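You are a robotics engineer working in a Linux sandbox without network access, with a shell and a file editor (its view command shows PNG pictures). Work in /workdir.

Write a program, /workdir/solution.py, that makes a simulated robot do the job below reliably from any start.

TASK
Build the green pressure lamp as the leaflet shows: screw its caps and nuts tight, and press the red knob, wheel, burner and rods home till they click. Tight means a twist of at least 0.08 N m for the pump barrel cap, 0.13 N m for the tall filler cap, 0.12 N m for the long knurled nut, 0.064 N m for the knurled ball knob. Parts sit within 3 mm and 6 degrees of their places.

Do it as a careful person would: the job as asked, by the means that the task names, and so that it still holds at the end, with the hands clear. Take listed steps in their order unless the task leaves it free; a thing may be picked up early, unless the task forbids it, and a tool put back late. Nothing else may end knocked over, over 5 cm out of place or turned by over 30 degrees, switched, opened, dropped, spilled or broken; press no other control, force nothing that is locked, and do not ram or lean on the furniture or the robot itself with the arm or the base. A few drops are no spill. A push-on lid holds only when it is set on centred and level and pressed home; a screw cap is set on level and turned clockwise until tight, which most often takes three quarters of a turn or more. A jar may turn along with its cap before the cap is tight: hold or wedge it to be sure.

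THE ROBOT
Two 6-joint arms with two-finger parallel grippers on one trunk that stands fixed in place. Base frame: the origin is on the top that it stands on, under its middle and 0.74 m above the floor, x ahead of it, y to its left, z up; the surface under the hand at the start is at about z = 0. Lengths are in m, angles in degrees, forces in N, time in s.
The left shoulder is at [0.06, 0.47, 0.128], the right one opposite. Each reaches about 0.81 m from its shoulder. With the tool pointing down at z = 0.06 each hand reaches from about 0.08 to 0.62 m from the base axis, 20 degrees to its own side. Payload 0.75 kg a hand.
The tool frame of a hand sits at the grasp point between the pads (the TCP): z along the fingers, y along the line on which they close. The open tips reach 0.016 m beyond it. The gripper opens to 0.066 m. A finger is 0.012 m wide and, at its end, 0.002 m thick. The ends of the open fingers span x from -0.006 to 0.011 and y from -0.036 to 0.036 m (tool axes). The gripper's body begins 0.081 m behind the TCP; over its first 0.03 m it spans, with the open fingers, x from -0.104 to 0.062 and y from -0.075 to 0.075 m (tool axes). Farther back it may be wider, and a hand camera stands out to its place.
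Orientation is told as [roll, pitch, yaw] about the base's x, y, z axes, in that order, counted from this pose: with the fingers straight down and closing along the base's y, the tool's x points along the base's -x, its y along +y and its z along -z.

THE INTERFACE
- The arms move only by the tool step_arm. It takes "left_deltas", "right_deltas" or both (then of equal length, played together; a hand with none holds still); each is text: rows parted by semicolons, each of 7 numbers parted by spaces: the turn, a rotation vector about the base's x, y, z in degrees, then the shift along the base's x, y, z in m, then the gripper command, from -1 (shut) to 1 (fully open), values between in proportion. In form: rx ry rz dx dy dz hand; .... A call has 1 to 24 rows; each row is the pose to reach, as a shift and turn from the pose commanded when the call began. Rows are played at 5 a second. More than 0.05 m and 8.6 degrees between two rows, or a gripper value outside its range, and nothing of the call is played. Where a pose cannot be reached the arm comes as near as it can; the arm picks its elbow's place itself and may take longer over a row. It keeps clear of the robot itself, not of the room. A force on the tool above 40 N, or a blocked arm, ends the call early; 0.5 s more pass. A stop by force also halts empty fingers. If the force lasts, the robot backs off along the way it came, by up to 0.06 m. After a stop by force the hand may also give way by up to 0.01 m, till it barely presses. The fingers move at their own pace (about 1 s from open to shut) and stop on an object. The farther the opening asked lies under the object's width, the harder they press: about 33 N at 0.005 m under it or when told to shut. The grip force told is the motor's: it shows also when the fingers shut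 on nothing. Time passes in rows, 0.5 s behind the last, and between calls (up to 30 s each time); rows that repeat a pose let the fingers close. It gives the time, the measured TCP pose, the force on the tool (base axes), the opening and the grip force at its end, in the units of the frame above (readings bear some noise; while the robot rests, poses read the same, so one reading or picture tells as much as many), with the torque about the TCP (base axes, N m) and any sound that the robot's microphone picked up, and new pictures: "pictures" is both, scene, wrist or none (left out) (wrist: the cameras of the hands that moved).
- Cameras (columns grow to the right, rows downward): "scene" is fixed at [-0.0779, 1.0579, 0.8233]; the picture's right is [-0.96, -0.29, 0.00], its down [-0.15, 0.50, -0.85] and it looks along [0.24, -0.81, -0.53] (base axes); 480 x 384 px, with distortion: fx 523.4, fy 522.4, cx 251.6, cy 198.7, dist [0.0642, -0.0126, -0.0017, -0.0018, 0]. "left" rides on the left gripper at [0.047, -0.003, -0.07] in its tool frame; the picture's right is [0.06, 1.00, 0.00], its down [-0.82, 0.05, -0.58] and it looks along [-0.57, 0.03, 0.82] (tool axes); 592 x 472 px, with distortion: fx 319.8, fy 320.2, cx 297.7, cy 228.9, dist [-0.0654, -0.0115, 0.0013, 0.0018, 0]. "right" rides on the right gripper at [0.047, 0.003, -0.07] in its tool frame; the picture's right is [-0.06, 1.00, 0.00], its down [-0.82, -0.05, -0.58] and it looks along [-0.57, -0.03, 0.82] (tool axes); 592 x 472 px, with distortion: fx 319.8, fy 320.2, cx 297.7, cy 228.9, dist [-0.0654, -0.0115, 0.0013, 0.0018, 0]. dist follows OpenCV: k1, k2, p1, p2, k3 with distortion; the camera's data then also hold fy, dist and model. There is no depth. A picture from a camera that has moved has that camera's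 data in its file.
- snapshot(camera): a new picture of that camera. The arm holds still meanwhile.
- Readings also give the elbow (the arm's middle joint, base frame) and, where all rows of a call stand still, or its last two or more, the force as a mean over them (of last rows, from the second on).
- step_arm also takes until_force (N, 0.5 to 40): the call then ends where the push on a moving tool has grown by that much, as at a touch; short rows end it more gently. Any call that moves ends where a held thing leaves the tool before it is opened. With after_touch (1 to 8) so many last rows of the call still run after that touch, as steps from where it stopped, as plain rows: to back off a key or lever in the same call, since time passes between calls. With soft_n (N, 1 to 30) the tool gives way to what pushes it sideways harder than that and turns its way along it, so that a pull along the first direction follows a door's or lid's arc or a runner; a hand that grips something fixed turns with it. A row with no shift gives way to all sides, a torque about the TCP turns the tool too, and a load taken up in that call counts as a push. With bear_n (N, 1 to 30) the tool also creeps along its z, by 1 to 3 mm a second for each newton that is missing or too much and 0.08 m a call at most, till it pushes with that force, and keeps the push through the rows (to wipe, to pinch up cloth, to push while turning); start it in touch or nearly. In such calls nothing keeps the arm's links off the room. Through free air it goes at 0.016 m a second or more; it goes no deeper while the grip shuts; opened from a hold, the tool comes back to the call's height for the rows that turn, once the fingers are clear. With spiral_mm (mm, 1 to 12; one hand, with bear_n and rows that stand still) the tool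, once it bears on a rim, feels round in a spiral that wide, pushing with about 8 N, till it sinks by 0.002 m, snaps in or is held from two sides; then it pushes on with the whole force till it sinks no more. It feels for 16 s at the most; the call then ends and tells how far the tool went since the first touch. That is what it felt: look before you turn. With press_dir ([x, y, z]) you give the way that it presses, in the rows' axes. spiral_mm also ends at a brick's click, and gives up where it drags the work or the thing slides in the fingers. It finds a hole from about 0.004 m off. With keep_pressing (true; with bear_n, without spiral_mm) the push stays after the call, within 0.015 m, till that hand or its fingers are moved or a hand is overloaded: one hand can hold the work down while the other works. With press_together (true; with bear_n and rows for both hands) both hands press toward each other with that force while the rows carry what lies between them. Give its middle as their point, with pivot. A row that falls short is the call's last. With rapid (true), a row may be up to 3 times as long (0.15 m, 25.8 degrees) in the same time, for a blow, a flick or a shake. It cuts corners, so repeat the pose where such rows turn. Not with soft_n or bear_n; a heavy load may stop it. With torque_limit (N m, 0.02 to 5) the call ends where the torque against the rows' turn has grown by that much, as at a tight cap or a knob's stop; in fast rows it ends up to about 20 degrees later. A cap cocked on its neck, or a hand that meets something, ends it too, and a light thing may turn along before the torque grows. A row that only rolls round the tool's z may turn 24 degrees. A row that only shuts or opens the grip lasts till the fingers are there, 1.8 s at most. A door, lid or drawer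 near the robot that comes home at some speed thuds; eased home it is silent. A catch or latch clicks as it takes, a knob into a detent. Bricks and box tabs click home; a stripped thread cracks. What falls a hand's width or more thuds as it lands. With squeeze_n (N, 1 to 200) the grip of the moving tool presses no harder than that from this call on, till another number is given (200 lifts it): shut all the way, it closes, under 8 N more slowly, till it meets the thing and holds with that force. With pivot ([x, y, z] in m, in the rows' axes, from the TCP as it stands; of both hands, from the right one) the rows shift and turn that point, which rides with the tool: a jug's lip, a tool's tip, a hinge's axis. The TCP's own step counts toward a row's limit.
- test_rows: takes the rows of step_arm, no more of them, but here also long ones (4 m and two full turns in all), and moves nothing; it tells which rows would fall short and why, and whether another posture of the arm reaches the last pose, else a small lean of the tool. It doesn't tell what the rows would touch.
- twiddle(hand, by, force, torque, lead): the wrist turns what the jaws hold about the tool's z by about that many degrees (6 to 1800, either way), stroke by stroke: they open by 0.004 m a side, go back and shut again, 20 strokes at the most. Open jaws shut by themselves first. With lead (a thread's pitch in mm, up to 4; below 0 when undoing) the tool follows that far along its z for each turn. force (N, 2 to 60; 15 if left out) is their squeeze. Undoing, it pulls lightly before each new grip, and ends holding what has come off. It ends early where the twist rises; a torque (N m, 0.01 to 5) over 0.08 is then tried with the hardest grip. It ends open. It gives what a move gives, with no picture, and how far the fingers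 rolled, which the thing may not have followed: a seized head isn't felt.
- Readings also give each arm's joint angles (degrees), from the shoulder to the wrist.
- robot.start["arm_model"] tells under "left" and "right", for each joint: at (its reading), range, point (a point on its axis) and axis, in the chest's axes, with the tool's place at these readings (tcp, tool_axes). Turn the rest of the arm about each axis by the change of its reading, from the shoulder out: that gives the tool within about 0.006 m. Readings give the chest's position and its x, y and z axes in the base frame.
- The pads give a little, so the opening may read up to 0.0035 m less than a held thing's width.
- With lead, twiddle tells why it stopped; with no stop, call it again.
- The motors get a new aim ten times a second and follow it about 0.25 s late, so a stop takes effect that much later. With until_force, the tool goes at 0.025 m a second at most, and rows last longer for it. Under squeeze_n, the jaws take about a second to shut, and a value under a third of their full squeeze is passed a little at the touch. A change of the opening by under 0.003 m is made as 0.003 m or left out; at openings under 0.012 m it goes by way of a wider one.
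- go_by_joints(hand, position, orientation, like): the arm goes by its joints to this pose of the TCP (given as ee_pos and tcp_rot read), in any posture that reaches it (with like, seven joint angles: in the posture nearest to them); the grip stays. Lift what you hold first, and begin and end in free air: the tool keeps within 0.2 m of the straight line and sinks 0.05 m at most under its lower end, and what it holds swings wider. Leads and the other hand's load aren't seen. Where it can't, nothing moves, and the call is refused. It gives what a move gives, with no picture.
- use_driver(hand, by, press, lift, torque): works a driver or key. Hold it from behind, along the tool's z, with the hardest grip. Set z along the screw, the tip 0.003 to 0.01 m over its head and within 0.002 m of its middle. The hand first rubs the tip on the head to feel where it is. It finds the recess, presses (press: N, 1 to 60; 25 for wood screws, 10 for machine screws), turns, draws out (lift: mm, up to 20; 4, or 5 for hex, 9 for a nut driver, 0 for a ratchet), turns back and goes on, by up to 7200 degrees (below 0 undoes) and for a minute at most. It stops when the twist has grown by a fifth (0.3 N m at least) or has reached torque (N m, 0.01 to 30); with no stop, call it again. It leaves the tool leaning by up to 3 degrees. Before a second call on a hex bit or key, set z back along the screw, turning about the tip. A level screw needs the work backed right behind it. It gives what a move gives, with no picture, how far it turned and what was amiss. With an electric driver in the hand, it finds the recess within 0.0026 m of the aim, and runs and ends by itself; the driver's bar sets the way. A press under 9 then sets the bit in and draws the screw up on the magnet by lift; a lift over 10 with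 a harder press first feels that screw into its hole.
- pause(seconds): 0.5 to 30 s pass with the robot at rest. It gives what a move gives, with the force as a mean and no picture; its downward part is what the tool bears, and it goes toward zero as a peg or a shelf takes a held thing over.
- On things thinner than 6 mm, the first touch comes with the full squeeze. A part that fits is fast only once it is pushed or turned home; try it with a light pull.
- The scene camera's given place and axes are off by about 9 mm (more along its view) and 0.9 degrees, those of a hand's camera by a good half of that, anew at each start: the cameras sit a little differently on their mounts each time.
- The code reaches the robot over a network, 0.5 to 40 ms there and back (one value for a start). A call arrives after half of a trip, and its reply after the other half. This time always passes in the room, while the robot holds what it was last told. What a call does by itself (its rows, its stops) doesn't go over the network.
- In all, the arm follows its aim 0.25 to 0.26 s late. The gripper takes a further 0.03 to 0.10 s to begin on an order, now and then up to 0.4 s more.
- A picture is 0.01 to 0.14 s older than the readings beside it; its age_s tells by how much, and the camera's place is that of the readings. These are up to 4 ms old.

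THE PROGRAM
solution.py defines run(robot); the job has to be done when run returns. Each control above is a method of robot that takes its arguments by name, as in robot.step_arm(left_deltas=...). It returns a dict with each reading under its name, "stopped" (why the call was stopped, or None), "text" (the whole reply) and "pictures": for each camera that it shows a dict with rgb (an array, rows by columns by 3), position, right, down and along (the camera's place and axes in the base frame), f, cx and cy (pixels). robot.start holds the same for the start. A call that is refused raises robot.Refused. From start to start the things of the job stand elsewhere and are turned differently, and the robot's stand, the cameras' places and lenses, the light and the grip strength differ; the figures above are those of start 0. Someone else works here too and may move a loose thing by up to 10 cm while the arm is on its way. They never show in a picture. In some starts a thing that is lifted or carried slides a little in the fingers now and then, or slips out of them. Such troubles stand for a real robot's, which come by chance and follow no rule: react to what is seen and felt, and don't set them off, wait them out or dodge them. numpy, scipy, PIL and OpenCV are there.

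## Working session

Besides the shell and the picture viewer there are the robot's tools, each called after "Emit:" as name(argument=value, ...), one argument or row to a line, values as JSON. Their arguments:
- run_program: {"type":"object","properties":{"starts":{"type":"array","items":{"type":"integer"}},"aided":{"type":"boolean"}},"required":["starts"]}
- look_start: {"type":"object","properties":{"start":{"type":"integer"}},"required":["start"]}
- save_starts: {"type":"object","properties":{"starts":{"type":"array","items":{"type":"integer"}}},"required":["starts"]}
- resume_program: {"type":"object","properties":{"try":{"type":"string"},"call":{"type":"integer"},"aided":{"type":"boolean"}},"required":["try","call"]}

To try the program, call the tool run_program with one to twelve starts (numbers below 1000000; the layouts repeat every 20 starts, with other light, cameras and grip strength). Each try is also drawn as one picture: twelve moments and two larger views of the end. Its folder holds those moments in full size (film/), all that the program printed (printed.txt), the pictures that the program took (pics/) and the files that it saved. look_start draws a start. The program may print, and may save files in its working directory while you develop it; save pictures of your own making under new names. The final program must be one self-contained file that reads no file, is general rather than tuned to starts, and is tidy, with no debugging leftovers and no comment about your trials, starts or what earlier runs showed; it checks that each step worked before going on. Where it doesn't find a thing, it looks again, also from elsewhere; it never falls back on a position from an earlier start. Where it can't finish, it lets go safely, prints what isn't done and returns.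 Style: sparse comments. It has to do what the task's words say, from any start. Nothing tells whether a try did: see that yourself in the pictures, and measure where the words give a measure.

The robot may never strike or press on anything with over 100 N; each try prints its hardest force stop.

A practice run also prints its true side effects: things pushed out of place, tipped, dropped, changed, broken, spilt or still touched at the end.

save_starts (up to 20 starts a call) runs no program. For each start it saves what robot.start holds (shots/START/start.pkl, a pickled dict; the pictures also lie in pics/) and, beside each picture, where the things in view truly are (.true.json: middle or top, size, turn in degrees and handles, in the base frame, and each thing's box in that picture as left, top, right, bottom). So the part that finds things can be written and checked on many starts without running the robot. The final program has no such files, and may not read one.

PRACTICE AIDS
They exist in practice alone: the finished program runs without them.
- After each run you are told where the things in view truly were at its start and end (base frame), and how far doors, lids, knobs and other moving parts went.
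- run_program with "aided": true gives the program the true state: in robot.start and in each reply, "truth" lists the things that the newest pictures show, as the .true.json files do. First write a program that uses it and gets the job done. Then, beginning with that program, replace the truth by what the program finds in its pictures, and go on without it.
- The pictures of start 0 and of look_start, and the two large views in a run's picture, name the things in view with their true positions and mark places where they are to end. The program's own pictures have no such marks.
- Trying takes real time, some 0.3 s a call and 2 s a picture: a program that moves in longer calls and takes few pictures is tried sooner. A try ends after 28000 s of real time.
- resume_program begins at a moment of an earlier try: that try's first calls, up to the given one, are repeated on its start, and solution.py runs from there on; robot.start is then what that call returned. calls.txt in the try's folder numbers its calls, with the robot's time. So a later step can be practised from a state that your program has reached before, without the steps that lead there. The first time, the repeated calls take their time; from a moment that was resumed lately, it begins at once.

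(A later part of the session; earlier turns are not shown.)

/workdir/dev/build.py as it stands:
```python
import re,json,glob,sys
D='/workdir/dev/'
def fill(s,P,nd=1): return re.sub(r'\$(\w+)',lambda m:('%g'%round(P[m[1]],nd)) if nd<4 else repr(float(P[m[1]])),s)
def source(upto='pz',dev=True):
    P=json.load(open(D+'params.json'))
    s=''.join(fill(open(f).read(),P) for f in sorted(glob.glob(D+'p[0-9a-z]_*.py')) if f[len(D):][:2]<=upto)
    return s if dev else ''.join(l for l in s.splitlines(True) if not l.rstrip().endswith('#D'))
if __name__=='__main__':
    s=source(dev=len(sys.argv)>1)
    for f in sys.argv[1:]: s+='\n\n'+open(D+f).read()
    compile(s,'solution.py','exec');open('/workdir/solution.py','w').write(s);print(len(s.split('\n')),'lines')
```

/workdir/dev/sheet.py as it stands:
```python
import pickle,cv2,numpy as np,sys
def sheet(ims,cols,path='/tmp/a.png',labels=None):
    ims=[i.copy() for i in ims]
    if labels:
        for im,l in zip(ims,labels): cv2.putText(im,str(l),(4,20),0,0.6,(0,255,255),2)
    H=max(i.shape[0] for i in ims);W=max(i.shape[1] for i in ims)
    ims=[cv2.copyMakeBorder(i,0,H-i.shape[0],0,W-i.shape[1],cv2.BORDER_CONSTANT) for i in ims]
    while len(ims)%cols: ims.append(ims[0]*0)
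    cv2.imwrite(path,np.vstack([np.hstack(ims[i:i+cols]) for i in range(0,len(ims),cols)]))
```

```bash
cd /workdir/dev; cat /tmp/seg; cat /tmp/tr.py; cat /tmp/jl.py; R=017 /tmp/seg 74 "rod 3" | cut -c1-220 | grep -v " fit " | head -150
```

```text
#!/bin/bash
awk -v a="STEP $2\$" '$0~a{f=1;next} /STEP /{f=0} f' /workdir/runs/${R:-013}_start$1/out.txt
import sys
sys.path.insert(0,'/workdir/dev')
from off import *
run,a,b,*keys=sys.argv[1:]
d,calls,fits=load_log(run)
last={}
for n in range(int(a),int(b)+1):
    for x in calls[n][2].get('truth') or []:
        if any(k in x['name'] for k in keys) and calls[n][0]=='snapshot':
            s=(x['centre'],x.get('yaw'),x.get('tilt'))
            if last.get(x['name'])!=s: print(n,x['name'],*s)
            last[x['name']]=s
import sys
sys.path.insert(0,'/workdir/dev')
import os
keep=open('/tmp/a.png','rb').read() if os.path.exists('/tmp/a.png') else None
from off import *
if keep: open('/tmp/a.png','wb').write(keep)
run,side,a,b=sys.argv[1:5]
d,calls,fits=load_log(run)
for n in range(int(a),int(b)+1):
    name,k,r=calls[n]
    if name=='snapshot' : continue
    rows=k.get(side+'_deltas')
    if name=='step_arm' and rows is None: continue
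    last=np.array(rows.split(';')[-1].split(),float) if rows else None
    print(n,'%.1f'%r['clock'],name[:4],len(rows.split(';')) if rows else '', None if last is None else '%s %s %.2f'%(last[:3].round(1),(last[3:6]*1000).round(1),last[6]),'->',(np.array(r[side+'_ee_pos'])*1000).round(1),np.array(r[side+'_joint angles'])[[0,1,3,4,5,6]],np.array(r[side+'_force']),'op %.1f'%(r[side+'_opening']*1000),(r['stopped'] or '')[:30])
1580/1525   plan rod 3 left to tank (42.0 42.0 114.0|0.0 0.0 0.0) cost 2.6 = 1.1 + 1.6 lean 40 turn 240>285 [-52.  25.  68. -17.  48.  28.] total 2.6
1580/1525   watch 60 best 2.20 own 0.23 far 0.26 slope 52
1588/1540      creep [-1.38  0.39 -5.55  0.08  0.25 -0.2 ] [ 0.    0.64  0.54 -0.05 -0.56  0.62] [ 1.  1.  1. -1. -1.  1.] [1.  0.4 3.6]
1589/1541      creep [-0.13 -0.29  0.    0.08 -0.19  0.08] [ 0.    0.    0.04 -0.11  0.    0.  ] [ 1.  1.  1. -1. -1.  1.] [ 1.  -0.4  3.2]
1590/1542      creep [ 0.66 -0.43 -2.5   0.03 -0.32  0.07] [ 0.    0.27  0.24 -0.23 -0.59  0.41] [ 1.  1.  1. -1. -1.  1.] [ 2.1 -1.   4.3]
1591/1542      creep [-0.36 -0.03 -2.5   0.24 -0.03 -0.08] [ 0.    0.29  0.25 -0.1  -0.35  0.31] [ 1.  1.  1. -1. -1.  1.] [ 1.8 -0.5  3.6]
1592/1543      creep [-0.34  0.05 -2.5   0.22 -0.02 -0.19] [ 0.    0.32  0.21 -0.06 -0.3   0.37] [ 1.  1.  1. -1. -1.  1.] [ 1.2 -0.1  3. ]
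1593/1544      creep [ 0.01  0.25 -2.5   0.26 -0.03 -0.2 ] [ 0.    0.3   0.18  0.   -0.37  0.33] [ 1.  1.  1. -1. -1.  1.] [0.5 0.6 2.6]
1594/1544      creep [ 0.25  0.1  -1.05  0.26  0.01 -0.16] [ 0.    0.2   0.    0.   -0.12  0.  ] [ 1.  1.  1. -1. -1.  1.] [0.7 0.  3.4]
1595/1545      creep [-0.17  0.15 -0.2   0.27 -0.01 -0.22] None [ 1.  1.  1. -1. -1.  1.] [1.7 0.1 2.7]
1595/1545    at grasp (0.6 0.2 0.8|-0.2 -0.2 -0.1)
1596/1546    gripped opening 6.7 [-0.7  0.9  5.7]
1599/1548    observe rod 3 True (-61.9 383.5 58.0|-1.0 0.8 -0.0) local (47.6 0.1 65.8|-133.1 -77.2 46.8)
1603/1554    observe rod 3 True (40.2 46.7 152.5|0.9 0.3 46.9) local (49.1 0.1 64.6|-132.5 -76.8 47.8)
1604/1554      creep [-0.42 -1.08 -2.68 -0.14  0.19  0.  ] [ 0.    0.    0.59 -0.37 -0.69  0.18] [-1. -1.  1. -1. -1.  1.] [  8.5 -10.1   2.9]
1605/1555      creep [ 0.41 -0.78 -0.98 -0.08  0.23  0.01] [ 0.    0.    0.27 -0.1  -0.47  0.  ] [-1. -1.  1. -1. -1.  1.] [  8.4 -10.3   3.2]
1608/1556    observe rod 3 True (39.5 44.5 143.5|-0.1 0.1 46.6) local (49.2 -0.0 64.5|-132.3 -76.7 47.9)
1609/1557      creep [ 0.47 -1.51 -0.18 -0.22 -0.49  0.  ] [ 0.    0.    0.19 -0.28 -0.52  0.34] [ 1.  1.  1. -1.  1.  1.] [-1.4  3.   0.9]
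1610/1558      creep [-0.12  0.03  0.   -0.02 -0.35  0.25] None [ 1.  1.  1. -1. -1.  1.] [-1.4  2.2  1. ]
1612/1558    observe rod 3 True (40.6 45.2 138.5|0.3 0.4 46.6) local (49.3 -0.0 64.4|-132.2 -76.7 48.0)
1612/1558      creep [-0.32 -0.03 -1.6  -0.1  -0.37  0.  ] [ 0.    0.    0.29 -0.15 -0.23  0.26] [ 1.  1.  1. -1. -1.  1.] [-1.4  2.2  1. ]
1613/1559      creep [-1.63  0.51 -1.7   0.09 -0.27 -0.11] [ 0.    0.    0.33 -0.28  0.    0.22] [ 1.  1.  1. -1. -1.  1.] [ 0.3 -1.2  3. ]
1614/1560      creep [-1.37  0.2   0.82 -0.04 -0.34 -0.19] [ 0.06  0.    0.   -0.43  0.27  0.46] [ 1.  1.  1. -1. -1.  1.] [ 2.2 -2.6  3.5]
1615/1560      creep [ 2.   -1.59  3.23 -0.48 -0.95  0.28] [ 0.06  0.09 -0.57  0.    0.    0.  ] [ 1.  1.  1. -1.  1.  1.] [-1.7  2.9 -0.6]
1616/1561    gate 0 (40.1 44.0 139.6|0.1 0.6 46.1) off [-0.17 -1.21  4.63]
1616/1561      creep [ 0.17  1.21 -2.5   0.18 -0.44 -0.  ] [0.08 0.18 0.   0.   0.25 0.31] [ 1.  1. -1. -1.  1.  1.] [-6.6  8.5 -3.2]
1617/1562      creep [-0.15  1.27 -2.5   0.1  -0.48  0.01] [0.06 0.17 0.   0.   0.3  0.29] [ 1.  1. -1. -1.  1.  1.] [-6.9  7.5 -2.7]
1618/1562      creep [ 0.71 -0.05 -9.52 -0.34 -0.8   0.7 ] [ 0.05  0.93 -0.07  0.    0.    0.  ] [ 1.  1. -1. -1.  1.  1.] [-6.9  8.8 -3.2]
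1619/1564      creep [-1.21  0.85 -8.18 -0.23 -0.72  0.42] [ 0.    0.69  0.   -0.04  0.35  0.  ] [ 1.  1. -1. -1.  1.  1.] [-3.   3.5  3.1]
1620/1565      creep [-1.65  2.03 -8.11 -0.21 -0.82  0.49] [0.04 0.62 0.   0.   0.64 0.  ] [ 1.  1. -1. -1.  1.  1.] [-5.5  6.5  4.5]
1621/1566    down (41.7 43.2 134.6|0.7 0.9 45.7) short 8.4 [-1.1  3.8 10.7]
1625/1568    observe rod 3 True (42.6 42.5 141.8|0.6 0.0 46.1) local (49.6 1.1 63.8|-132.7 -76.5 49.2)
1625/1568      creep [-2.23  2.79 -4.89 -0.5  -0.14  0.  ] [0.   0.   0.58 0.03 0.29 0.  ] [-0. -0. -1.  1.  1. -1.] [-4.4  5.5 -4.5]
1626/1569      creep [-0.1  -1.58  1.27 -1.51 -0.79 -0.14] [ 0.    0.    0.   -0.38 -0.26  0.42] [-0. -0.  1.  1.  1. -1.] [ 4.9 -4.8  1.8]
1627/1570      creep [-0.55 -0.01  0.71 -1.14 -0.63 -0.18] [ 0.    0.    0.04 -0.11  0.    0.  ] [-0. -0.  1. -1. -1.  1.] [ 4.2 -5.1  2.4]
1628/1570      creep [ 0.07  0.75  0.35 -0.97 -0.6   0.2 ] [ 0.18  0.    0.   -0.36  0.18  0.24] [-0. -0.  1. -1. -1.  1.] [ 0.4 -1.6 -0.3]
1629/1571    gate 0 (40.7 45.0 135.3|1.2 0.3 45.8) off [ 0.32 -0.28  0.38]
1629/1571      creep [-0.32  0.28 -2.5  -0.95 -0.67  0.  ] [ 0.    0.    0.44 -0.13 -0.31  0.32] [ 1. -0.  1. -1.  1.  1.] [ 4.2 -4.6  2.2]
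1630/1572      creep [-0.28  0.01 -2.5  -0.98 -0.68 -0.  ] [ 0.    0.    0.46 -0.18 -0.39  0.36] [ 1. -0.  1. -1. -1.  1.] [-0.9 -0.3 -0.9]
1631/1572      creep [-0.18  0.2  -8.55 -0.94 -0.68  0.08] [ 0.    0.    1.58 -0.36 -1.44  0.65] [ 1. -0.  1. -1. -1.  1.] [ 3.4 -4.1  2.6]
1632/1574      creep [-0.1   0.27 -2.5  -0.9  -0.71  0.09] [ 0.    0.    0.45 -0.1  -0.38  0.28] [ 1. -0.  1. -1. -1.  1.] [ 3.1 -4.5  3.2]
1633/1575      creep [-0.73  1.61 -2.5  -0.59 -0.61  0.03] [0.03 0.   0.4  0.   0.   0.15] [ 1. -0.  1. -1. -1.  1.] [ 5.3 -6.5  7.7]
1634/1576      creep [-0.84  1.97 -2.5  -0.19 -0.41 -0.01] [0.05 0.   0.28 0.   0.23 0.23] [ 1. -0.  1. -1. -1.  1.] [ 2.5 -3.9  6.6]
1635/1576      creep [ 0.2  -0.49 -2.5  -0.67 -0.39  0.39] [ 0.    0.    0.54 -0.16 -0.68  0.  ] [ 1. -0.  1. -1.  1.  1.] [ 3.7 -4.8  8.9]
1636/1577    down (40.5 46.0 125.9|0.7 0.3 45.3) short -0.2 [ 4.2 -6.5  9.3]
1638/1577    observe rod 3 True (40.3 46.0 126.2|0.6 0.3 45.3) local (49.4 1.1 63.5|-132.8 -76.5 49.1)
1643/1581    observe rod 3 True (40.2 46.3 126.3|0.4 0.0 45.3) local (41.3 42.6 114.2|0.3 -0.1 43.4)
1643/1581   hold left cost 4.4 lean 40 turn 255 angle 0 [-56.04  23.09  66.03  -2.39  48.94   4.81]
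1643/1581   hold right cost 4.4 lean -40 turn 240 angle 0 [ 39.4   24.91  64.08  36.74  74.57 109.02]
1643/1581   watch 56 best 2.65 own 0.25 far 0.26 slope 52
1650/1588      creep [ 0.81  0.14 -5.74  0.25 -0.05  0.28] [ 0.    0.    1.07  0.21 -1.05  0.  ] [-1. -1.  1. -1. -1.  1.] [ 7.5 -9.8  4.9]
1651/1589      creep [ 0.03 -0.57  0.    0.04  0.22  0.22] [-0.03  0.    0.07  0.   -0.23  0.  ] [-1. -1.  1.  1. -1.  1.] [  7.  -10.3   3.7]
1652/1590      creep [ 0.13 -0.68 -2.5   0.04  0.23  0.22] [-0.03  0.    0.55  0.   -0.72  0.  ] [-1. -1.  1.  1. -1.  1.] [ 6.6 -9.3  2.6]
1653/1591      creep [-0.13 -0.37 -2.5   0.14  0.37  0.2 ] [-0.03  0.    0.49  0.   -0.53  0.  ] [-1. -1.  1.  1. -1.  1.] [ 6.6 -9.7  3.2]
1654/1592      creep [-0.35 -0.14 -2.7   0.21  0.42  0.18] [-0.04  0.    0.48  0.   -0.41  0.  ] [-1. -1.  1.  1. -1.  1.] [  7.3 -10.1   3.7]
1655/1592      creep [-0.33  0.07 -2.5   0.25  0.45  0.16] [-0.03  0.    0.42  0.   -0.31  0.  ] [-1. -1.  1.  1. -1.  1.] [  6.  -10.    2.9]
1656/1593      creep [ 0.45  0.16 -2.5   0.16  0.47  0.18] [ 0.    0.    0.48  0.13 -0.49  0.  ] [-1. -1.  1.  1. -1.  1.] [ 7.8 -9.3  2.8]
1657/1594      creep [ 0.55  0.34 -0.71  0.16  0.47  0.17] [ 0.    0.    0.13  0.22 -0.13 -0.41] [-1. -1.  1.  1. -1.  1.] [ 6.2 -9.9  3.3]
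1658/1594      creep [-0.25  0.09  0.11  0.27  0.46 -0.3 ] None [-1. -1.  1.  1. -1. -1.] [ 5.8 -9.4  3.3]
1658/1594    at grasp (1.5 0.1 2.0|-0.4 -0.5 -0.1)
1659/1595    gripped opening 0.0 [ 7.1 -8.5  2.9]
1659/1595 TROUBLE the rod 3 is not between the fingers 
1667/1606   inspect rod 3 [0.54 0.52] [94. 85.] [0.28 0.18] best 0.54 lead 0.10 (40.4 49.0 125.9|2.5 0.3 45.3)
1670/1608   inspect rod 3 [0.51 0.49] [219. 184.] [0.26 0.14] best 0.51 lead 0.12 (41.3 44.7 128.5|2.1 -1.7 45.3)
1670/1608   hold left cost 4.6 lean 40 turn 255 angle 0 [-57.13  25.08  62.1    0.48  52.28   3.45]
1670/1608   hold right cost 4.2 lean -30 turn 240 angle 0 [ 41.67  25.63  59.27  27.65  78.63 114.16]
1670/1608   watch 54 best 3.16 own 0.19 far 0.16 slope 26
1679/1623      creep [-0.    0.45 -4.23  0.14  0.09  0.15] [ 0.05  0.    0.78  0.   -0.62 -0.36] [ 1. -1.  1. -1. -1. -1.] [10.   9.5  4.5]
1680/1624      creep [-0.4   0.33 -2.02  0.04  0.33  0.01] [ 0.06  0.    0.37  0.   -0.25  0.  ] [ 1. -1.  1. -1. -1. -1.] [8.9 7.3 4.1]
1681/1625      creep [ 0.27  0.57 -2.5   0.17  0.21 -0.13] [ 0.04  0.    0.48  0.   -0.5   0.  ] [ 1. -1.  1. -1. -1. -1.] [10.3  8.7  4.3]
1682/1626      creep [ 0.04  0.09 -2.5   0.19  0.25 -0.09] [ 0.01  0.    0.45  0.   -0.34  0.  ] [ 1. -1.  1. -1. -1. -1.] [9.4 7.2 4.1]
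1683/1626      creep [-0.18 -0.3  -2.5   0.23  0.19  0.13] [ 0.    0.    0.44  0.   -0.21 -0.2 ] [ 1. -1.  1. -1. -1. -1.] [9.5 8.5 4.1]
1684/1627      creep [ 0.42 -0.22 -1.27  0.45 -0.12  0.34] [ 0.    0.    0.2  -0.12 -0.19 -0.41] [ 1. -1.  1. -1. -1. -1.] [10.   9.2  2.9]
1685/1628      creep [ 0.45 -0.33 -1.44  0.37  0.08  0.14] [ 0.    0.    0.21 -0.15 -0.18 -0.17] [ 1. -1.  1. -1. -1. -1.] [4.6 4.9 1.7]
1686/1629      creep [ 0.58 -0.2  -1.57  0.37  0.14  0.01] [ 0.    0.    0.25 -0.14 -0.26  0.  ] [ 1. -1.  1. -1. -1. -1.] [7.4 6.  3.1]
1687/1629      creep [-0.08  0.67 -0.68  0.78  0.54 -0.07] [-0.2   0.    0.37  0.79 -0.32 -0.19] [ 1. -1.  1. -1. -1. -1.] [5.4 4.2 1.2]
1688/1630      creep [-0.67  0.4  -1.73 -0.02  0.02  0.14] [ 0.    0.    0.38  0.25 -0.22 -0.28] [-1. -1.  1.  1. -1. -1.] [5.  4.7 1.8]
1689/1631    at grasp (-0.0 0.3 -0.1|0.1 0.3 0.3)
1690/1632    gripped opening 0.0 [6.9 7.5 3.4]
1690/1632 TROUBLE the rod 3 is not between the fingers 
1698/1643   inspect rod 3 [0.37 0.3 ] [100.  85.] [ 0.11 -0.03] best 0.37 lead 0.14 (34.1 47.8 127.2|8.4 3.2 45.5)
1701/1647   inspect rod 3 [0.28 0.29] [232. 193.] [ 0.01 -0.04] best 0.28 lead 0.05 (35.4 50.4 129.5|8.9 2.7 45.4)
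1701/1647 TROUBLE the rod 3 is not where it was 
1713/1666   find rod 3 0.12 (38.1 37.6 127.4|-8.8 5.4 2.0) rod 3 0.11 (38.3 36.8 127.5|-9.4 5.2 1.9) rod 3 0.02 (38.2 38.9 128.0|-3.5 7.6 45.5)
1716/1673   inspect rod 3 [0.67 0.59] [103.  88.] [0.43 0.23] best 0.67 lead 0.20 (37.9 37.0 126.5|-9.8 5.1 2.1)
1719/1676   inspect rod 3 [0.62 0.54] [229. 184.] [0.39 0.18] best 0.62 lead 0.20 (37.9 37.5 127.8|-8.5 5.3 2.0)
1719/1676   plan rod 3 left to tank (42.0 42.0 114.0|0.0 0.0 0.0) cost 4.1 = 2.3 + 1.8 lean 40 turn 315>300 [-56.  23.  70.  -1.  44.   3.] total 4.1
1719/1676   watch 50 best 2.17 own 0.08 far 0.26 slope 38
1727/1690      creep [-0.14 -0.32 -7.01  0.03 -0.1  -0.4 ] [ 0.    0.    1.4  -0.03 -1.6   0.  ] [ 1. -1.  1. -1. -1. -1.] [ 5.2 -9.5  2.9]
1728/1691      creep [ 0.09 -0.43  0.    0.5   0.06 -0.38] [ 0.    0.    0.06 -0.06 -0.21  0.41] [ 1. -1.  1. -1. -1. -1.] [  4.9 -10.    2.9]
1729/1692      creep [ 0.47 -0.18 -2.5   0.33  0.41  0.24] [ 0.08  0.    0.56 -0.18 -0.79  0.  ] [ 1. -1.  1. -1. -1.  1.] [ 3.2 -5.3  0. ]
1730/1693      creep [ 0.12  0.17 -2.5   0.51  0.51  0.19] [ 0.06  0.    0.47 -0.16 -0.51  0.  ] [ 1. -1.  1. -1. -1.  1.] [ 5.  -8.6  2.1]
1731/1694      creep [-0.14  0.12 -2.5   0.7   0.48  0.29] [ 0.    0.    0.46  0.   -0.45  0.  ] [ 1. -1.  1. -1. -1.  1.] [ 5.8 -8.2  2.2]
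1732/1694      creep [ 0.07 -0.29 -2.5   0.77  0.42  0.28] [ 0.    0.    0.54  0.   -0.73  0.  ] [ 1. -1.  1. -1. -1.  1.] [ 6.2 -9.6  1. ]
1733/1695      creep [-0.17 -0.07 -2.5   0.94  0.5   0.26] [ 0.    0.    0.48 -0.05 -0.54  0.  ] [ 1. -1.  1. -1. -1.  1.] [ 5.1 -8.8  2.7]
1734/1696      creep [ 0.28  0.38 -1.23  1.19  0.51  0.29] [ 0.04  0.    0.19  0.   -0.15  0.  ] [ 1. -1.  1. -1. -1.  1.] [ 5.  -8.9  1.3]
1735/1697      creep [-0.02 -0.16 -0.74  1.18  0.49  0.29] None [ 1. -1.  1. -1. -1.  1.] [ 5.2 -8.9  2.1]
1735/1697      creep [-0.02 -0.16 -0.74  1.18  0.49  0.29] None [ 1. -1.  1. -1. -1.  1.] [ 5.2 -8.9  2.1]
1735/1697    at grasp (0.6 0.3 0.2|0.7 -1.1 0.0)
1736/1698    gripped opening 7.0 [ 3.7 -5.2 -0.5]
1739/1700    observe rod 3 True (38.1 37.1 172.8|-9.3 5.2 2.0) local (49.5 1.0 65.4|-54.7 -130.9 20.8)
1743/1704    observe rod 3 True (40.3 46.1 151.9|0.3 0.3 -13.1) local (49.6 1.3 65.4|-54.6 -130.8 21.1)
1744/1706      creep [-0.26 -0.84 -2.58 -0.12  0.07  0.  ] [ 0.    0.    0.55 -0.19 -0.68  0.  ] [ 0. -1.  1. -1. -1.  1.] [ 7.5 -9.5  1.9]
1745/1707      creep [-0.36 -1.15 -1.28  0.04  0.18 -0.04] [ 0.    0.    0.32 -0.25 -0.51  0.  ] [ 0. -1.  1. -1. -1.  1.] [ 7.1 -9.4  3.2]
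1748/1707    observe rod 3 True (39.4 46.2 145.3|0.2 0.3 -12.8) local (50.0 1.6 65.1|-54.5 -130.5 21.6)
1749/1710      creep [-0.49  1.61 -1.58  0.21  0.14 -0.  ] [0.   0.   0.13 0.   0.26 0.5 ] [ 0.  1.  1. -1. -1.  1.] [ 1.7 -0.9  3.4]
1750/1710      creep [ 2.35 -0.88  1.84 -0.65 -0.44  0.38] [ 0.13  0.    0.    0.   -0.5   0.  ] [ 0.  1.  1. -1.  1.  1.] [-2.3  3.8  0.8]
1753/1711    observe rod 3 True (40.7 44.7 136.6|0.2 0.0 -13.0) local (50.0 1.9 65.1|-54.6 -130.5 22.0)
1753/1711      creep [-0.51  0.55  0.   -0.24  0.12  0.  ] [ 0.07  0.    0.   -0.2   0.18  0.  ] [ 1.  1.  1. -1. -1.  1.] [ 0.5 -1.8  2.6]
1754/1714      creep [-0.49  0.24  0.13 -0.32  0.04  0.03] [ 0.    0.    0.   -0.06  0.11  0.  ] [ 1.  1.  1. -1.  1.  1.] [ 1.5 -3.5  5.7]
1755/1714      creep [-0.44  0.24  0.24 -0.29  0.02  0.04] [ 0.    0.    0.   -0.05  0.1   0.  ] [ 1.  1.  1. -1.  1.  1.] [ 1.1 -2.6  6.2]
1756/1715      creep [-0.52 -0.95  0.45 -0.45 -0.23 -0.5 ] [ 0.    0.    0.   -0.36 -0.12  0.51] [ 1.  1.  1. -1.  1.  1.] [-2.8  5.7  2.5]
1757/1716    gate 0 (40.4 46.0 135.4|0.4 0.3 -13.1) off [0.24 0.7  0.46]
1757/1716      creep [-0.24 -0.7  -2.5  -0.47 -0.14  0.  ] [ 0.    0.    0.53 -0.18 -0.67  0.  ] [ 1.  1.  1. -1. -1.  1.] [-0.7  1.1  2.7]
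1758/1717      creep [-0.79  0.37 -2.5  -0.21  0.01 -0.04] [ 0.    0.    0.4  -0.12 -0.24  0.  ] [ 1.  1.  1. -1. -1.  1.] [ 0.8 -1.6  3.2]
1759/1717      creep [-0.72  2.45 -8.65  0.29 -0.05 -0.05] [ 0.04  0.    1.39  0.   -0.86  0.23] [ 1.  1.  1. -1. -1.  1.] [ 3.  -2.5  5.2]
1760/1719    down (42.3 41.6 134.2|-1.1 -0.4 -13.0) short 8.0 [ 4.  -5.2 12.5]
1764/1720    observe rod 3 True (40.8 43.9 139.3|0.1 0.4 -12.8) local (50.7 2.0 62.8|-54.5 -129.2 22.7)
1764/1720      creep [-0.62  1.38 -2.35 -0.14 -0.3   0.  ] [0.   0.   0.   0.09 0.38 0.  ] [-0. -1. -1.  1.  1. -1.] [-0.2  0.1 -4.3]
1765/1723      creep [-0.04  0.87 -5.15 -0.22 -0.34  0.07] [ 0.    0.    0.9   0.08 -0.76  0.  ] [-0. -1. -1.  1.  1. -1.] [-0.5  0.5 -3.2]
1766/1724      creep [ 0.42  0.51 -1.85 -0.26 -0.45  0.07] [ 0.   -0.12  0.57  0.13 -0.57  0.  ] [-0. -1.  1.  1. -1. -1.] [ 5.4 -9.   1.9]
1767/1725      creep [-0.55 -0.96  0.84 -0.43 -0.29 -0.19] [-0.1  -0.16  0.22  0.   -0.37  0.  ] [-0. -1.  1.  1. -1. -1.] [ 6.1 -9.4  0.9]
1768/1725    gate 0 (40.6 45.8 134.9|0.4 0.3 -12.7) off [ 0.42  0.57 -0.03]
1768/1725      creep [-0.42 -0.57 -2.5  -0.44 -0.14  0.  ] [-0.07  0.    0.51  0.   -0.62  0.  ] [-1. -1.  1.  1. -1. -1.] [ 4.7 -7.7  1.9]
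1769/1726      creep [-0.59 -0.29 -2.5  -0.26 -0.01 -0.02] [-0.07  0.    0.48  0.   -0.5   0.  ] [-1. -1.  1.  1. -1. -1.] [ 6.1 -8.5  2.5]
1770/1727      creep [-0.76  0.09 -8.11 -0.07  0.15 -0.04] [-0.08  0.    1.52  0.   -1.52  0.  ] [-1. -1.  1.  1. -1. -1.] [ 7.7 -7.7  5.1]
1771/1728      creep [ 1.38 -1.01 -2.5  -0.05  0.18 -0.01] [ 0.    0.    0.67  0.09 -1.15  0.  ] [-1. -1.  1.  1. -1. -1.] [ 5.5 -6.1  2.7]
1772/1729      creep [-0.34  0.18 -2.5   0.3   0.64 -0.09] [ 0.    0.    0.45  0.   -0.42 -0.28] [-1. -1.  1.  1. -1. -1.] [ 5.6 -5.2  2.7]
1773/1729      creep [-0.82  0.96 -2.5   0.63  0.77 -0.15] [ 0.    0.    0.34  0.   -0.06 -0.16] [-1. -1.  1.  1. -1. -1.] [ 6.  -6.8  5.5]
1774/1730      creep [-0.64  1.18 -2.5   1.    0.91 -0.2 ] [0.   0.   0.31 0.04 0.   0.  ] [-1. -1.  1.  1. -1. -1.] [ 6.6 -8.2  5.9]
1775/1731      creep [-0.17  0.9  -2.5   1.11  0.87 -0.23] [ 0.    0.    0.38  0.08 -0.21  0.  ] [-1. -1.  1.  1. -1. -1.] [ 6.8 -9.3  5.5]
1776/1732      creep [-0.08  0.66 -2.5   1.04  0.91 -0.36] [ 0.    0.    0.41  0.06 -0.31  0.  ] [-1. -1.  1.  1. -1. -1.] [ 6.3 -7.1  5.7]
1777/1732      creep [ 0.16  0.1  -2.5   1.15  1.01 -0.38] [ 0.    0.    0.49  0.   -0.55  0.  ] [-1. -1.  1.  1. -1. -1.] [ 6.  -8.4  7.1]
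1778/1733      creep [ 0.23  0.02 -2.5   1.37  1.16 -0.41] [ 0.    0.    0.5   0.   -0.59  0.  ] [-1. -1.  1.  1. -1. -1.] [ 7.2 -7.8  8.4]
1779/1734    down (40.1 45.1 125.2|-1.4 -1.4 -12.3) short -1.0 [ 4.7 -5.8  9.4]
1781/1734    observe rod 3 True (40.0 46.3 125.2|-0.6 -1.2 -12.0) local (51.3 2.6 62.0|-54.5 -128.6 23.6)
1783/1737    >> step_arm None heard: thud
1786/1739    observe rod 3 True (38.2 47.2 124.4|-1.9 0.8 -11.0) local (40.6 42.5 112.2|-1.9 0.7 -14.0)
1786/1739   hold left cost 4.5 lean 40 turn 315 angle 0 [-56.12  21.26  69.88  -1.33  45.5    0.1 ]
1786/1739   hold right cost 5.4 lean -40 turn 300 angle 0 [ 39.81  29.02  56.83  35.69  80.68 109.68]
1786/1739   watch 56 best 2.66 own 0.11 far 0.26 slope 38
1793/1748      creep [ 0.42 -1.36 -4.5  -0.03 -0.1  -0.  ] [ 0.    0.    1.03 -0.19 -1.46  0.16] [ 1. -1.  1. -1. -1.  1.] [ 7.2 -9.8  3.7]
1794/1750      creep [-0.67  0.3  -1.97  0.7   0.15 -0.1 ] [ 0.    0.    0.25 -0.14  0.    0.28] [ 1. -1.  1. -1. -1.  1.] [ 5.4 -9.4  2.8]
1795/1750      creep [-0.24 -0.34 -2.5   0.5   0.01 -0.11] [ 0.    0.    0.49 -0.16 -0.53  0.31] [ 1. -1.  1. -1. -1.  1.] [ 6.1 -9.3  3.4]
1796/1751      creep [ 0.87  0.63 -2.5   0.66 -0.01  0.51] [ 0.1   0.    0.46  0.   -0.43  0.  ] [ 1. -1.  1. -1. -1.  1.] [  5.4 -10.    2.9]
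1797/1752      creep [ 0.47 -0.26 -2.5   0.57 -0.07  0.51] [ 0.02  0.    0.54  0.   -0.72  0.  ] [ 1. -1.  1. -1. -1.  1.] [ 6.1 -9.5  3.2]
1798/1752      creep [-0.21 -0.38 -2.5   0.68 -0.01  0.5 ] [ 0.    0.    0.5  -0.16 -0.58  0.  ] [ 1. -1.  1. -1. -1.  1.] [  5.9 -10.1   1.7]
1799/1753      creep [-0.31 -0.57 -1.8   0.67 -0.    0.47] [ 0.    0.    0.39 -0.22 -0.5   0.  ] [ 1. -1.  1. -1. -1.  1.] [ 5.9 -8.5  2.5]
1800/1754      creep [-0.52 -0.44 -2.08  0.79  0.08  0.46] [ 0.    0.    0.41 -0.26 -0.44  0.  ] [ 1. -1.  1. -1. -1.  1.] [ 5.6 -7.8  2.8]
1801/1755      creep [-0.88 -0.11 -1.39  0.97  0.2   0.41] [ 0.    0.    0.16 -0.28  0.    0.  ] [ 1. -1.  1. -1. -1.  1.] [ 5.  -8.5  1.7]
```

```bash
cd /workdir/dev; cat p1_shapes.py | sed -n 1,117p | head -130; cat p2_models.py
```

```text
# ---------------------------------------------------------------- shapes (given in millimetres)

GREY, WOOD, BLOCK, GREEN, BRASS, DARK, RED, STEEL, WHITE, GLASS, HOLE, FINGER, MATT, BODY, ANY = range(15)


class Lathe:
    """A surface of revolution. A third number in a (radius, height) pair sets the stuff from there on."""

    def __init__(self, stuff, profile, at=(0, 0, 0), axis=Z, holes=()):
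        self.stuff = np.array([(stuff := p[2] if len(p) > 2 else stuff) for p in profile])
        self.r, self.z = np.array([p[:2] for p in profile], float).T * MM
        self.T = frame(np.array(at) * MM, swing(Z, unit(np.array(axis, float))))
        self.holes = np.array(holes, float).reshape(-1, 3) * MM
        self.dr, self.dz = np.diff(self.r), np.diff(self.z)
        bend = np.abs(wrap(np.diff(np.arctan2(self.dz, self.dr))))
        sharp = np.r_[True, (bend > 40 * DEG) | (np.diff(self.stuff[:-1]) != 0), True]
        self.rims = np.flatnonzero(sharp & (self.r > 0.5 * MM))
        self.folds = np.flatnonzero(~sharp)
        self.middle = apply(self.T, Z * (self.z.min() + self.z.max()) / 2)
        self.size = np.hypot(self.r.max(), np.ptp(self.z) / 2)

    def points(self, tags):
        k, a = tags.T
        r, z = (np.interp(k, np.arange(len(v)), v) for v in (self.r, self.z))
        return apply(self.T, np.c_[r * np.cos(a), r * np.sin(a), z])

    def cloud(self, pitch):
        rings = [k + j / n for k, length in enumerate(np.hypot(self.dr, self.dz))
                 for n in [int(length / pitch + 0.999)] for j in range(n)] + [len(self.dr)]
        counts = 1 + (6.3 * np.interp(rings, np.arange(len(self.r)), self.r) / pitch + 0.5).astype(int)
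        return self.points(np.array([(k, 2 * np.pi * j / n) for k, n in zip(rings, counts) for j in range(n)]))

    def edges(self, eye, pitch):
        """Tags and tangents of points on the rims and on the outline as seen from eye."""
        eye = apply(inv(self.T), eye)
        far, toward = np.hypot(eye[0], eye[1]) + 1e-9, np.arctan2(eye[1], eye[0])
        flat = np.abs(self.dz) < 1e-9
        graze = (self.r[:-1] * self.dz + (eye[2] - self.z[:-1]) * self.dr) / (far * np.where(flat, 1e-12, self.dz))
        graze = np.arccos(np.clip(graze, -1, 1))
        tags, ways = [np.zeros((0, 2))], [np.zeros((0, 3))]
        for k in (*self.rims, *self.folds):
            a = np.linspace(-np.pi, np.pi, max(10, int(6.3 * self.r[k] / pitch)), endpoint=False)
            if k in self.folds:
                facing = [(np.abs(a) < graze[j]) == (self.dz[j] > -1e-9) for j in (k - 1, k)]
                a = a[facing[0] != facing[1]]
            a = a + toward
            tags.append(np.c_[np.full(len(a), k), a])
            ways.append(np.c_[-np.sin(a), np.cos(a), 0 * a])
        for k in np.flatnonzero((graze > 0) & (graze < np.pi)):
            n = int(np.hypot(self.dr[k], self.dz[k]) / pitch + 0.6)
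            for a in (toward - graze[k], toward + graze[k]):
                tags.append(np.c_[k + (np.arange(n) + 0.5) / max(n, 1), np.full(n, a)])
                ways.append(np.tile(unit(self.dr[k] * heading(a) + self.dz[k] * Z), (n, 1)))
        return np.vstack(tags), np.vstack(ways) @ self.T[:3, :3].T

    def hit(self, eye, rays):
        o, d = apply(inv(self.T), eye), rays @ self.T[:3, :3]
        flat = np.abs(self.dz) < 1e-9
        slope = self.dr / np.where(flat, 1, self.dz)
        r0, dz = self.r[:-1] + slope * (o[2] - self.z[:-1]), d[:, 2:]
        across, ahead = 1 - dz ** 2, d[:, :2] @ o[:2, None]
        a, b = across - (slope * dz) ** 2, ahead - r0 * slope * dz
        with np.errstate(all='ignore'):
            root = np.sqrt(b * b - a * (o[:2] @ o[:2] - r0 ** 2))
            t = np.where(flat, (self.z[:-1] - o[2]) / dz, np.stack([(-b - root) / a, (-b + root) / a]))
            r = np.sqrt(o[:2] @ o[:2] + 2 * t * ahead + t * t * across)
            s = np.where(flat, (r - self.r[:-1]) / self.dr, (o[2] + t * dz - self.z[:-1]) / self.dz)
            t = np.where((s >= 0) & (s <= 1) & (t > 0), t, np.inf)
            for x, y, radius in self.holes:
                t[np.hypot(o[0] + t * d[:, :1] - x, o[1] + t * d[:, 1:2] - y) < radius] = np.inf
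        t = t.min(0)
        return t.min(1), self.stuff[t.argmin(1)]


class Hull:
    """A convex solid."""

    def __init__(self, stuff, corners):
        self.stuff, self.corners = np.array([stuff]), np.array(corners, float) * MM
        hull = ConvexHull(self.corners)
        planes, self.planes = hull.equations, np.unique(hull.equations.round(6), axis=0)
        self.lines = np.array([np.delete(hull.simplices[i], k) for i, k in np.ndindex(hull.neighbors.shape)
                               if i < hull.neighbors[i, k]
                               and planes[i, :3] @ planes[hull.neighbors[i, k], :3] < 0.95])
        self.middle = (self.corners.min(0) + self.corners.max(0)) / 2
        self.size = norm(self.corners - self.middle, axis=1).max()

    def points(self, tags):
        a, b = (self.corners[tags[:, k].astype(int)] for k in (0, 1))
        return a + (b - a) * tags[:, 2:]

    def cloud(self, pitch):
        return np.vstack([self.corners, self.points(self.edges(None, pitch)[0])])

    def edges(self, eye, pitch):
        way = self.corners[self.lines[:, 1]] - self.corners[self.lines[:, 0]]
        n = np.clip(norm(way, axis=1) / pitch, 1, 70).astype(int)
        along = np.concatenate([(np.arange(k) + 0.5) / k for k in n])
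        return np.c_[np.repeat(self.lines, n, 0), along], np.repeat(unit(way), n, 0)

    def hit(self, eye, rays):
        rate = rays @ self.planes[:, :3].T + 1e-12
        t = -(self.planes[:, :3] @ eye + self.planes[:, 3]) / rate
        enter, leave = np.where(rate < 0, t, 0).max(1), np.where(rate > 0, t, np.inf).min(1)
        return np.where((enter < leave) & (enter > 0), enter, np.inf), np.repeat(self.stuff, len(rays))


def box(stuff, x, y, z0, z1, length, width, yaw=0.0):
    corners = itertools.product((-length / 2, length / 2), (-width / 2, width / 2), (z0, z1))
    return Hull(stuff, np.array(list(corners)) @ rot(Z * yaw * DEG).T + [x, y, 0])


def holder(x, y, radius, side=32.0, top=26.0):
    """A wooden block with a socket in it."""
    return [box(BLOCK, x, y, 12, top, side, side), Lathe(ANY, [(radius, top + 0.05), (0, top + 0.05)], (x, y, 0))]



# ---------------------------------------------------------------- the kit
# The board's frame: z = 0 on the table, the tank's seat at x = y = 0. A part's frame sits at its foot.

BOARD_TOP = 12.0
BOSSES = [(sx * $bo_d, sy * $bo_d) for sx, sy in ((1, -1), (-1, -1), (1, 1), (-1, 1))]
ROD_RACK = [(4, 385), (-29, 340), (-62, 385), (-95, 340)]
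BURNER_RACK, STRAINER_RACK, PEG = (-5, -170), (-10, -375), (-85, -130)


def tube(outer, inner, top, x, y):
    return Lathe(BRASS, [(outer, 56), (outer, top), (inner, top, HOLE), (0, top)], (x, y, 0))


def can(stuff, radius, height, hole=0.0):
    return [Lathe(stuff, [(0, 0), (radius, 0), (radius, height), *[(hole, height, HOLE)] * (hole > 0), (0, height)])]


def bore(stuff, radius, height, x, y):
    return Lathe(stuff, [(radius, height), (radius, 0)], (x, y, 0))


SHAPES = {
    'board': [box(WOOD, $bx, 0, 11.5, BOARD_TOP, $bl, $bw),
              *holder(*BURNER_RACK, $bb_r), *holder(-10, -255, $gb_r), *holder(-10, -315, $pb_r),
              *holder(*STRAINER_RACK, $sb_r), *[shape for at in ROD_RACK for shape in holder(*at, $rb_r)],
              Lathe(BLOCK, [($peg_r, 12), ($peg_r, $peg_z), (0, $peg_z)], (*PEG, 0)),
              *[box(BLOCK, *$cl_d * heading(a * DEG)[:2], 12, $cl_z, $cl_w, $cl_l, a) for a in (0, $cl_a, -$cl_a)],
              *[box(BLOCK, x, y + side * apart, 12, 22, length, $rail_w) for side in (-1, 1) for x, y, apart, length
                in ((110, 330, $rail_y, $rail_l), (110, 175, $rail_py, $rail_pl), (-55, 262, $rail_by, $rail_bl))]],
    'tank': [Lathe(GREEN, [($tR, 0), ($tR, $tz1), ($tR2, $tz2), ($tR3, $tz3), ($sR, $tz4), ($sR, $sz), (0, $sz)]),
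             tube($ct_R, $ct_r, $ct_z, 0, 0), tube($st_R, $st_r, $st_z, -27, 0),
             tube($fn_R, $fn_r, $fn_z, 0, 58), tube($pn_R, $pn_r, $pn_z, 0, -58),
             Lathe(BRASS, [($v_R, 56), ($v_R, $v_z), ($v_r, $v_z, STEEL), ($v_r, $v_z2), (0, $v_z2)], (-58, 0, 0))],
    'plunger': [Lathe(ANY, [(0, 0), ($pg_R, 0), ($pg_R, $pg_c), ($pg_r, $pg_c, STEEL), ($pg_r, $pg_z0, BRASS),
                            ($pg_F, $pg_z0), ($pg_F, $pg_z1), ($pg_r, $pg_z1, STEEL), ($pg_r, $pg_h), (0, $pg_h)])],
    'pump cap': can(BRASS, $pc_R, $pc_h, $pc_r),
    'knob': can(RED, $rk_R, $rk_h),
    'strainer': [Lathe(BRASS, [(0, 0), ($sn_b, 0), ($sn_b, $sn_z), ($sn_R, $sn_z), ($sn_R, $sn_h),
                               ($sn_r, $sn_h, ANY), (0, $sn_h)])],
    'wheel': can(DARK, $wh_R, $wh_h),
    'filler cap': can(BRASS, $fc_R, $fc_h),
    'collar': [Lathe(ANY, [($co_r, 0), ($co_R, 0), ($co_R, $co_h, STEEL), ($co_r, $co_h, ANY), ($co_r, 0)])],
    'plate': [Lathe(MATT, [($pl_c, 0), ($pl_R, 0), ($pl_R, $pl_t), ($pl_Ro, $pl_t), ($pl_Ro, $pl_h), ($pl_Ri, $pl_h),
                            ($pl_Ri, $pl_t), ($pl_c, $pl_t), ($pl_c, 0)], holes=[(-27, 0, $pl_s)]),
              bore(MATT, $pl_s, $pl_t, -27, 0),
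              *[Lathe(MATT, [($bo_R, $pl_t), ($bo_R, $bo_h), ($bo_r, $bo_h, ANY), (0, $bo_h)], (*at, 0))
                for at in BOSSES]],
    'baffle': [Lathe(BRASS, [($bf_Ri, 0), ($bf_R, 0), ($bf_R, $bf_t), ($bf_Ro, $bf_z2), ($bf_Ro, $bf_h),
                             ($bf_Ri, $bf_h), ($bf_Ri, 0)], holes=[(-27, 0, $bf_s)]),
               bore(BRASS, $bf_s, $bf_z3, -27, 0)],
    'generator': [Lathe(BRASS, [(0, 0), ($ge_r, 0), ($ge_r, $ge_z0), ($ge_R, $ge_z0), ($ge_R, $ge_z1), ($ge_r, $ge_z1),
                                ($ge_r, $ge_z2), ($ge_t, $ge_h), (0, $ge_h)])],
    'nut': [Lathe(BRASS, [(0, 0, HOLE), ($nu_b, 0, BRASS), ($nu_R, 0), ($nu_R, $nu_h), ($nu_r, $nu_h, HOLE), (0, $nu_h)])],
    'burner': [Lathe(BRASS, [(0, 0), ($bu_r0, 0), ($bu_r0, $bu_z0), ($bu_R, $bu_z0), ($bu_R, $bu_z1), ($bu_r, $bu_z1),
                             ($bu_r, $bu_zb + 2)]),
               Lathe(STEEL, [($bu_sr, $bu_zt - 2), ($bu_sr, $bu_h), (0, $bu_h)]),
               box(BRASS, $bu_x, 0, $bu_zb, $bu_zt, $bu_l, $bu_w),
               Lathe(BRASS, [(0, -$bu_ce), ($bu_cr, -$bu_ce), ($bu_cr, $bu_ce), (0, $bu_ce)], (0, 0, $bu_cz), Y),
               Lathe(BRASS, [(0, $bu_sz), ($bu_sR, $bu_sz), ($bu_sR, $bu_zb + 1)], (-27, 0, 0)),
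               *[Lathe(WHITE, [(0, $bu_m0), (5, $bu_m1), ($bu_m2, $bu_m3), ($bu_mr, 56), ($bu_m4, 69), ($bu_m5, 75),
                               ($bu_cr, $bu_m6, BRASS), ($bu_cr, $bu_cz)], (0, side * $bu_cy, 0)) for side in (-1, 1)]],
    'rod': [Lathe(STEEL, [(0, 0), ($ro_r, 0), ($ro_r, $ro_zc), ($ro_R, $ro_z0), ($ro_R, $ro_z1), ($ro_r2, $ro_z1),
                          ($ro_r2, $ro_z2), ($ro_t, $ro_h), (0, $ro_h)])],
    'globe': [Lathe(GLASS, [($gl_r, 0), ($gl_R, 0), ($gl_R, $gl_h), ($gl_r, $gl_h), ($gl_r, 0)])],
    'ring': [Lathe(MATT, [($rg_Ri, 0), ($rg_R, 0), ($rg_R, $rg_t), ($rg_Ro, $rg_t), ($rg_Ro, $rg_h), ($rg_Ri, $rg_h),
                           ($rg_Ri, 0)], holes=[(*at, $rg_r) for at in BOSSES]),
             *[bore(MATT, $rg_r, $rg_t, *at) for at in BOSSES]],
    'hood': [Lathe(GREEN, [(0, 0), ($hd_f, 0), ($hd_f, $hd_z0), ($hd_R, $hd_z0), ($hd_R, $hd_z1), ($hd_r1, $hd_z2), ($hd_r1, $hd_z3),
                           ($hd_r2, $hd_z3), ($hd_r2, $hd_z4), ($hd_r3, $hd_h), ($hd_r, $hd_h, HOLE), (0, $hd_h)])],
    'ball': [Lathe(BRASS, [(0, 0, HOLE), (3, 0, BRASS), ($ba_b, 0), ($ba_b, $ba_z0), ($ba_R0, $ba_z1), ($ba_R, $ba_z2), ($ba_R, $ba_z3),
                           ($ba_r, $ba_z4), (0, $ba_h)])],
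}
PARTS = ('plunger', 'pump cap', 'knob', 'strainer', 'wheel', 'filler cap', 'collar', 'plate', 'baffle', 'generator',
         'nut', 'burner', 'rod 1', 'rod 2', 'rod 3', 'rod 4', 'globe', 'ring', 'hood', 'ball')
REVERSIBLE = ('collar', 'globe')
LARGE = ('collar', 'plate', 'baffle', 'burner', 'globe', 'ring', 'hood')
HOMES = {'plate': spot(110, 175, 22), 'ring': spot(110, 330, 22), 'baffle': spot(-55, 262, 22),
         'generator': spot(-10, -255, 16), 'plunger': spot(-10, -315, 12), 'strainer': spot(*STRAINER_RACK, 14),
         'burner': spot(*BURNER_RACK, 15), **{f'rod {k + 1}': spot(*at, 12) for k, at in enumerate(ROD_RACK)}}
ZONES = {'collar': ((-140, 110), (30, 220)), 'globe': ((60, -240), (180, -20)), 'hood': ((60, -400), (180, -280)),
         'burner': ((-70, -215), (40, -105)),
         **dict.fromkeys(('pump cap', 'knob', 'strainer', 'wheel', 'filler cap', 'nut', 'ball'), ((-235, -410), (120, 20)))}


def finger(side):
    """One finger in the tool's axes, as if shut: its blade, and the shoulder and carriage behind that."""
    blade = [($f_xf, $f_y0, $f_z), ($f_xb, $f_y0, $f_z), ($f_xf, $f_t, $f_z), ($f_xb, $f_t, $f_z),
             ($f_xf2, $f_yb, -40), ($f_xf2, $f_yo, -40), ($f_xb2, $f_yb, -40), ($f_xb2, $f_yo, -40)]
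    shoulder = itertools.product((-24, $f_sx), (7, $f_sy), ($f_sz, -82))
    return [Hull(FINGER, np.array(blade) * [1, side, 1]), Hull(FINGER, np.array(list(shoulder)) * [1, side, 1])]


FINGERS = {side: finger(side) for side in (-1, 1)}
HAND = [box(BODY, 0, 0, -112, -72, 50, 152), box(BODY, -64, 0, -150, -80, 82, 50),
        box(BODY, 44, 0, -98, -66, 38, 26), box(BODY, 0, 0, -235, -112, 66, 66)]
FOREARM = [box(BODY, 0, 0, -30, 320, 56, 70)]
```

```bash
cd /workdir/dev; export OMP_NUM_THREADS=1; python /tmp/tr.py 017_start74 1600 1700 rod tank | cut -c1-150 | tail -30; cat off.py | head -80
```

```text
1602 frame rod [0.265, 0.26, 0.059] -90.0 0
import pickle,json,sys,os,time,glob
sys.path.insert(0,'/workdir/dev')
import build
say=truly=lambda *a:None
def pose(T): return '(%.1f %.1f %.1f|%.1f %.1f %.1f)' % (*T[:3, 3] / MM, *rotvec(T[:3, :3]) / DEG)
exec(build.source())
from sheet import sheet
if os.path.exists('/tmp/a.png'): os.remove('/tmp/a.png')
np.set_printoptions(precision=2,suppress=True,linewidth=200)
class Fake:
    class Refused(Exception): pass
    def __init__(s,start): s.start=start;s.now=start
    def step_arm(s,**k): return s.now
    def snapshot(s,camera): return s.now
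def draw(view,E,k=1,crop=None,col=(255,0,255),gam=.8):
    im=(255*(view.rgb[:,:,::-1].clip(0,255)/255)**gam).astype(np.uint8)
    im=cv2.resize(im,None,fx=k,fy=k,interpolation=cv2.INTER_CUBIC)
    if E is not None:
        u,v=view.pixels(E.uv)
        for a,b in zip((u+.5)*k-.5,(v+.5)*k-.5): cv2.circle(im,(int(a*16),int(b*16)),int(11 if k<3 else 18),col,-1,cv2.LINE_AA,4)
    if crop is not None:
        c=np.array(view.pixels(view.project(np.array([crop[0]]))))[:,0]*k; h=crop[1]
        im=cv2.getRectSubPix(im,(2*h,2*h),(float(c[0]),float(c[1])))
    return im[::-1,::-1]
NAMES={'leather-cupped plunger':'plunger','fuel strainer':'strainer','perforated collar':'collar','burner plate':'plate','brass heat baffle':'baffle','straight generator':'generator','clean glass globe':'globe','frame top ring':'ring','green enamel hood':'hood','pump barrel cap':'pump cap','red pump knob':'knob','tall filler cap':'filler cap','black valve handwheel':'wheel','long knurled nut':'nut','twin-mantle burner':'burner','frame rod':'rod'}
def truth_of(st):
    o={}
    for f in glob.glob(f'/workdir/shots/{st%20}/pics/*.true.json'):
        j=json.load(open(f))
        for t in (j if isinstance(j,list) else j.get('things',j.get('truth'))): o[NAMES.get(t['name'],t['name'])]=t
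    return o
def origin(tr): return np.array([tr['plate']['centre'][0]-.110,tr['plate']['centre'][1]-.175,0])
def load_log(run):
    d=glob.glob(f'/workdir/runs/{run}')[0];f=open(d+'/log.pkl','rb');L=[]
    try:
        while 1: L.append(pickle.load(f))
    except (EOFError,pickle.UnpicklingError): pass
    calls={};fits={};n=0
    for a,b,c in L:
        if a=='start': calls[0]=('start',{},c)
        elif a=='fit': fits.setdefault(b,[]).append(c)
        elif a!='note' and not isinstance(c,str): n+=1;calls[n]=(a,b,c)
    return d,calls,fits
def pic(d,calls,n,cam=None):
    P=calls[n][2]['pictures'];cam=cam or list(P)[0]
    k=sum(cam in calls[i][2]['pictures'] for i in range(n))
    F=sorted(glob.glob(f'{d}/pics/*_{cam}.png'),key=lambda f:int(os.path.basename(f).split('_')[0]))
    return {**P[cam],'rgb':cv2.imread(F[k])[:,:,::-1]}
def logged_view(d,calls,fits,n,k=-1):
    f=fits[n][k];v=View(pic(d,calls,n),f['T'],(4.78,.235,-.415));v.n=n;v.side=f['side']
    v.things={m:Thing(m,SHAPES[m.rstrip(' 1234')],T) for m,T in f['things'].items()}
    v.fingers=[Thing('finger',FINGERS[s],T@frame(s*Y*o/2)) for T,o in f['hand'].values() for s in(-1,1)]
    v.scene=[*v.things.values(),*v.fingers];v.fitted=f['fitted'];return v
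def show(items,cols=3,k=1,crop=None,only=None,plain=False):
    ims=[];lab=[]
    for run,ns in items:
        d,calls,fits=load_log(run)
        for n in ns:
            if n in fits:
                v=logged_view(d,calls,fits,n);th=[t for t in v.scene if only is None or t.name in only]
                c=None if crop is None else ((apply(v.things[crop[0]].T,np.array(crop[1])*MM) if isinstance(crop[0],str) else np.array(crop[1])*MM),crop[2])
                if plain: ims.append(draw(v,None,k,c));lab.append(n)
                ims.append(draw(v,Edges(v,th,v.scene,4),k,c))
            else: ims.append(pic(d,calls,n)['rgb'][::-1,::-1,::-1])
            lab.append(f'{run[-3:]} {n}')
    sheet(ims,cols,labels=lab)
class Replay:
    class Refused(Exception): pass
    def __init__(s,run):
        s.d,s.calls,s.fits=load_log(run);s.n=0;s.start=s.calls[0][2]
    def next_view(s,w):
        while s.n+1 in s.calls:
            a,k,r=s.calls[s.n+1]
            if a=='snapshot':
                v=w.snap(w.left if k['camera']=='left' else w.right);v.n=s.n;return v
            w.call('step_arm')
    def step_arm(s,**k): s.n+=1;return s.calls[s.n][2]
    def snapshot(s,camera): s.n+=1;return {'pictures':{camera:pic(s.d,s.calls,s.n)}}
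def joint_log(run,side,n0,n1):
    d,calls,fits=load_log(run)
```

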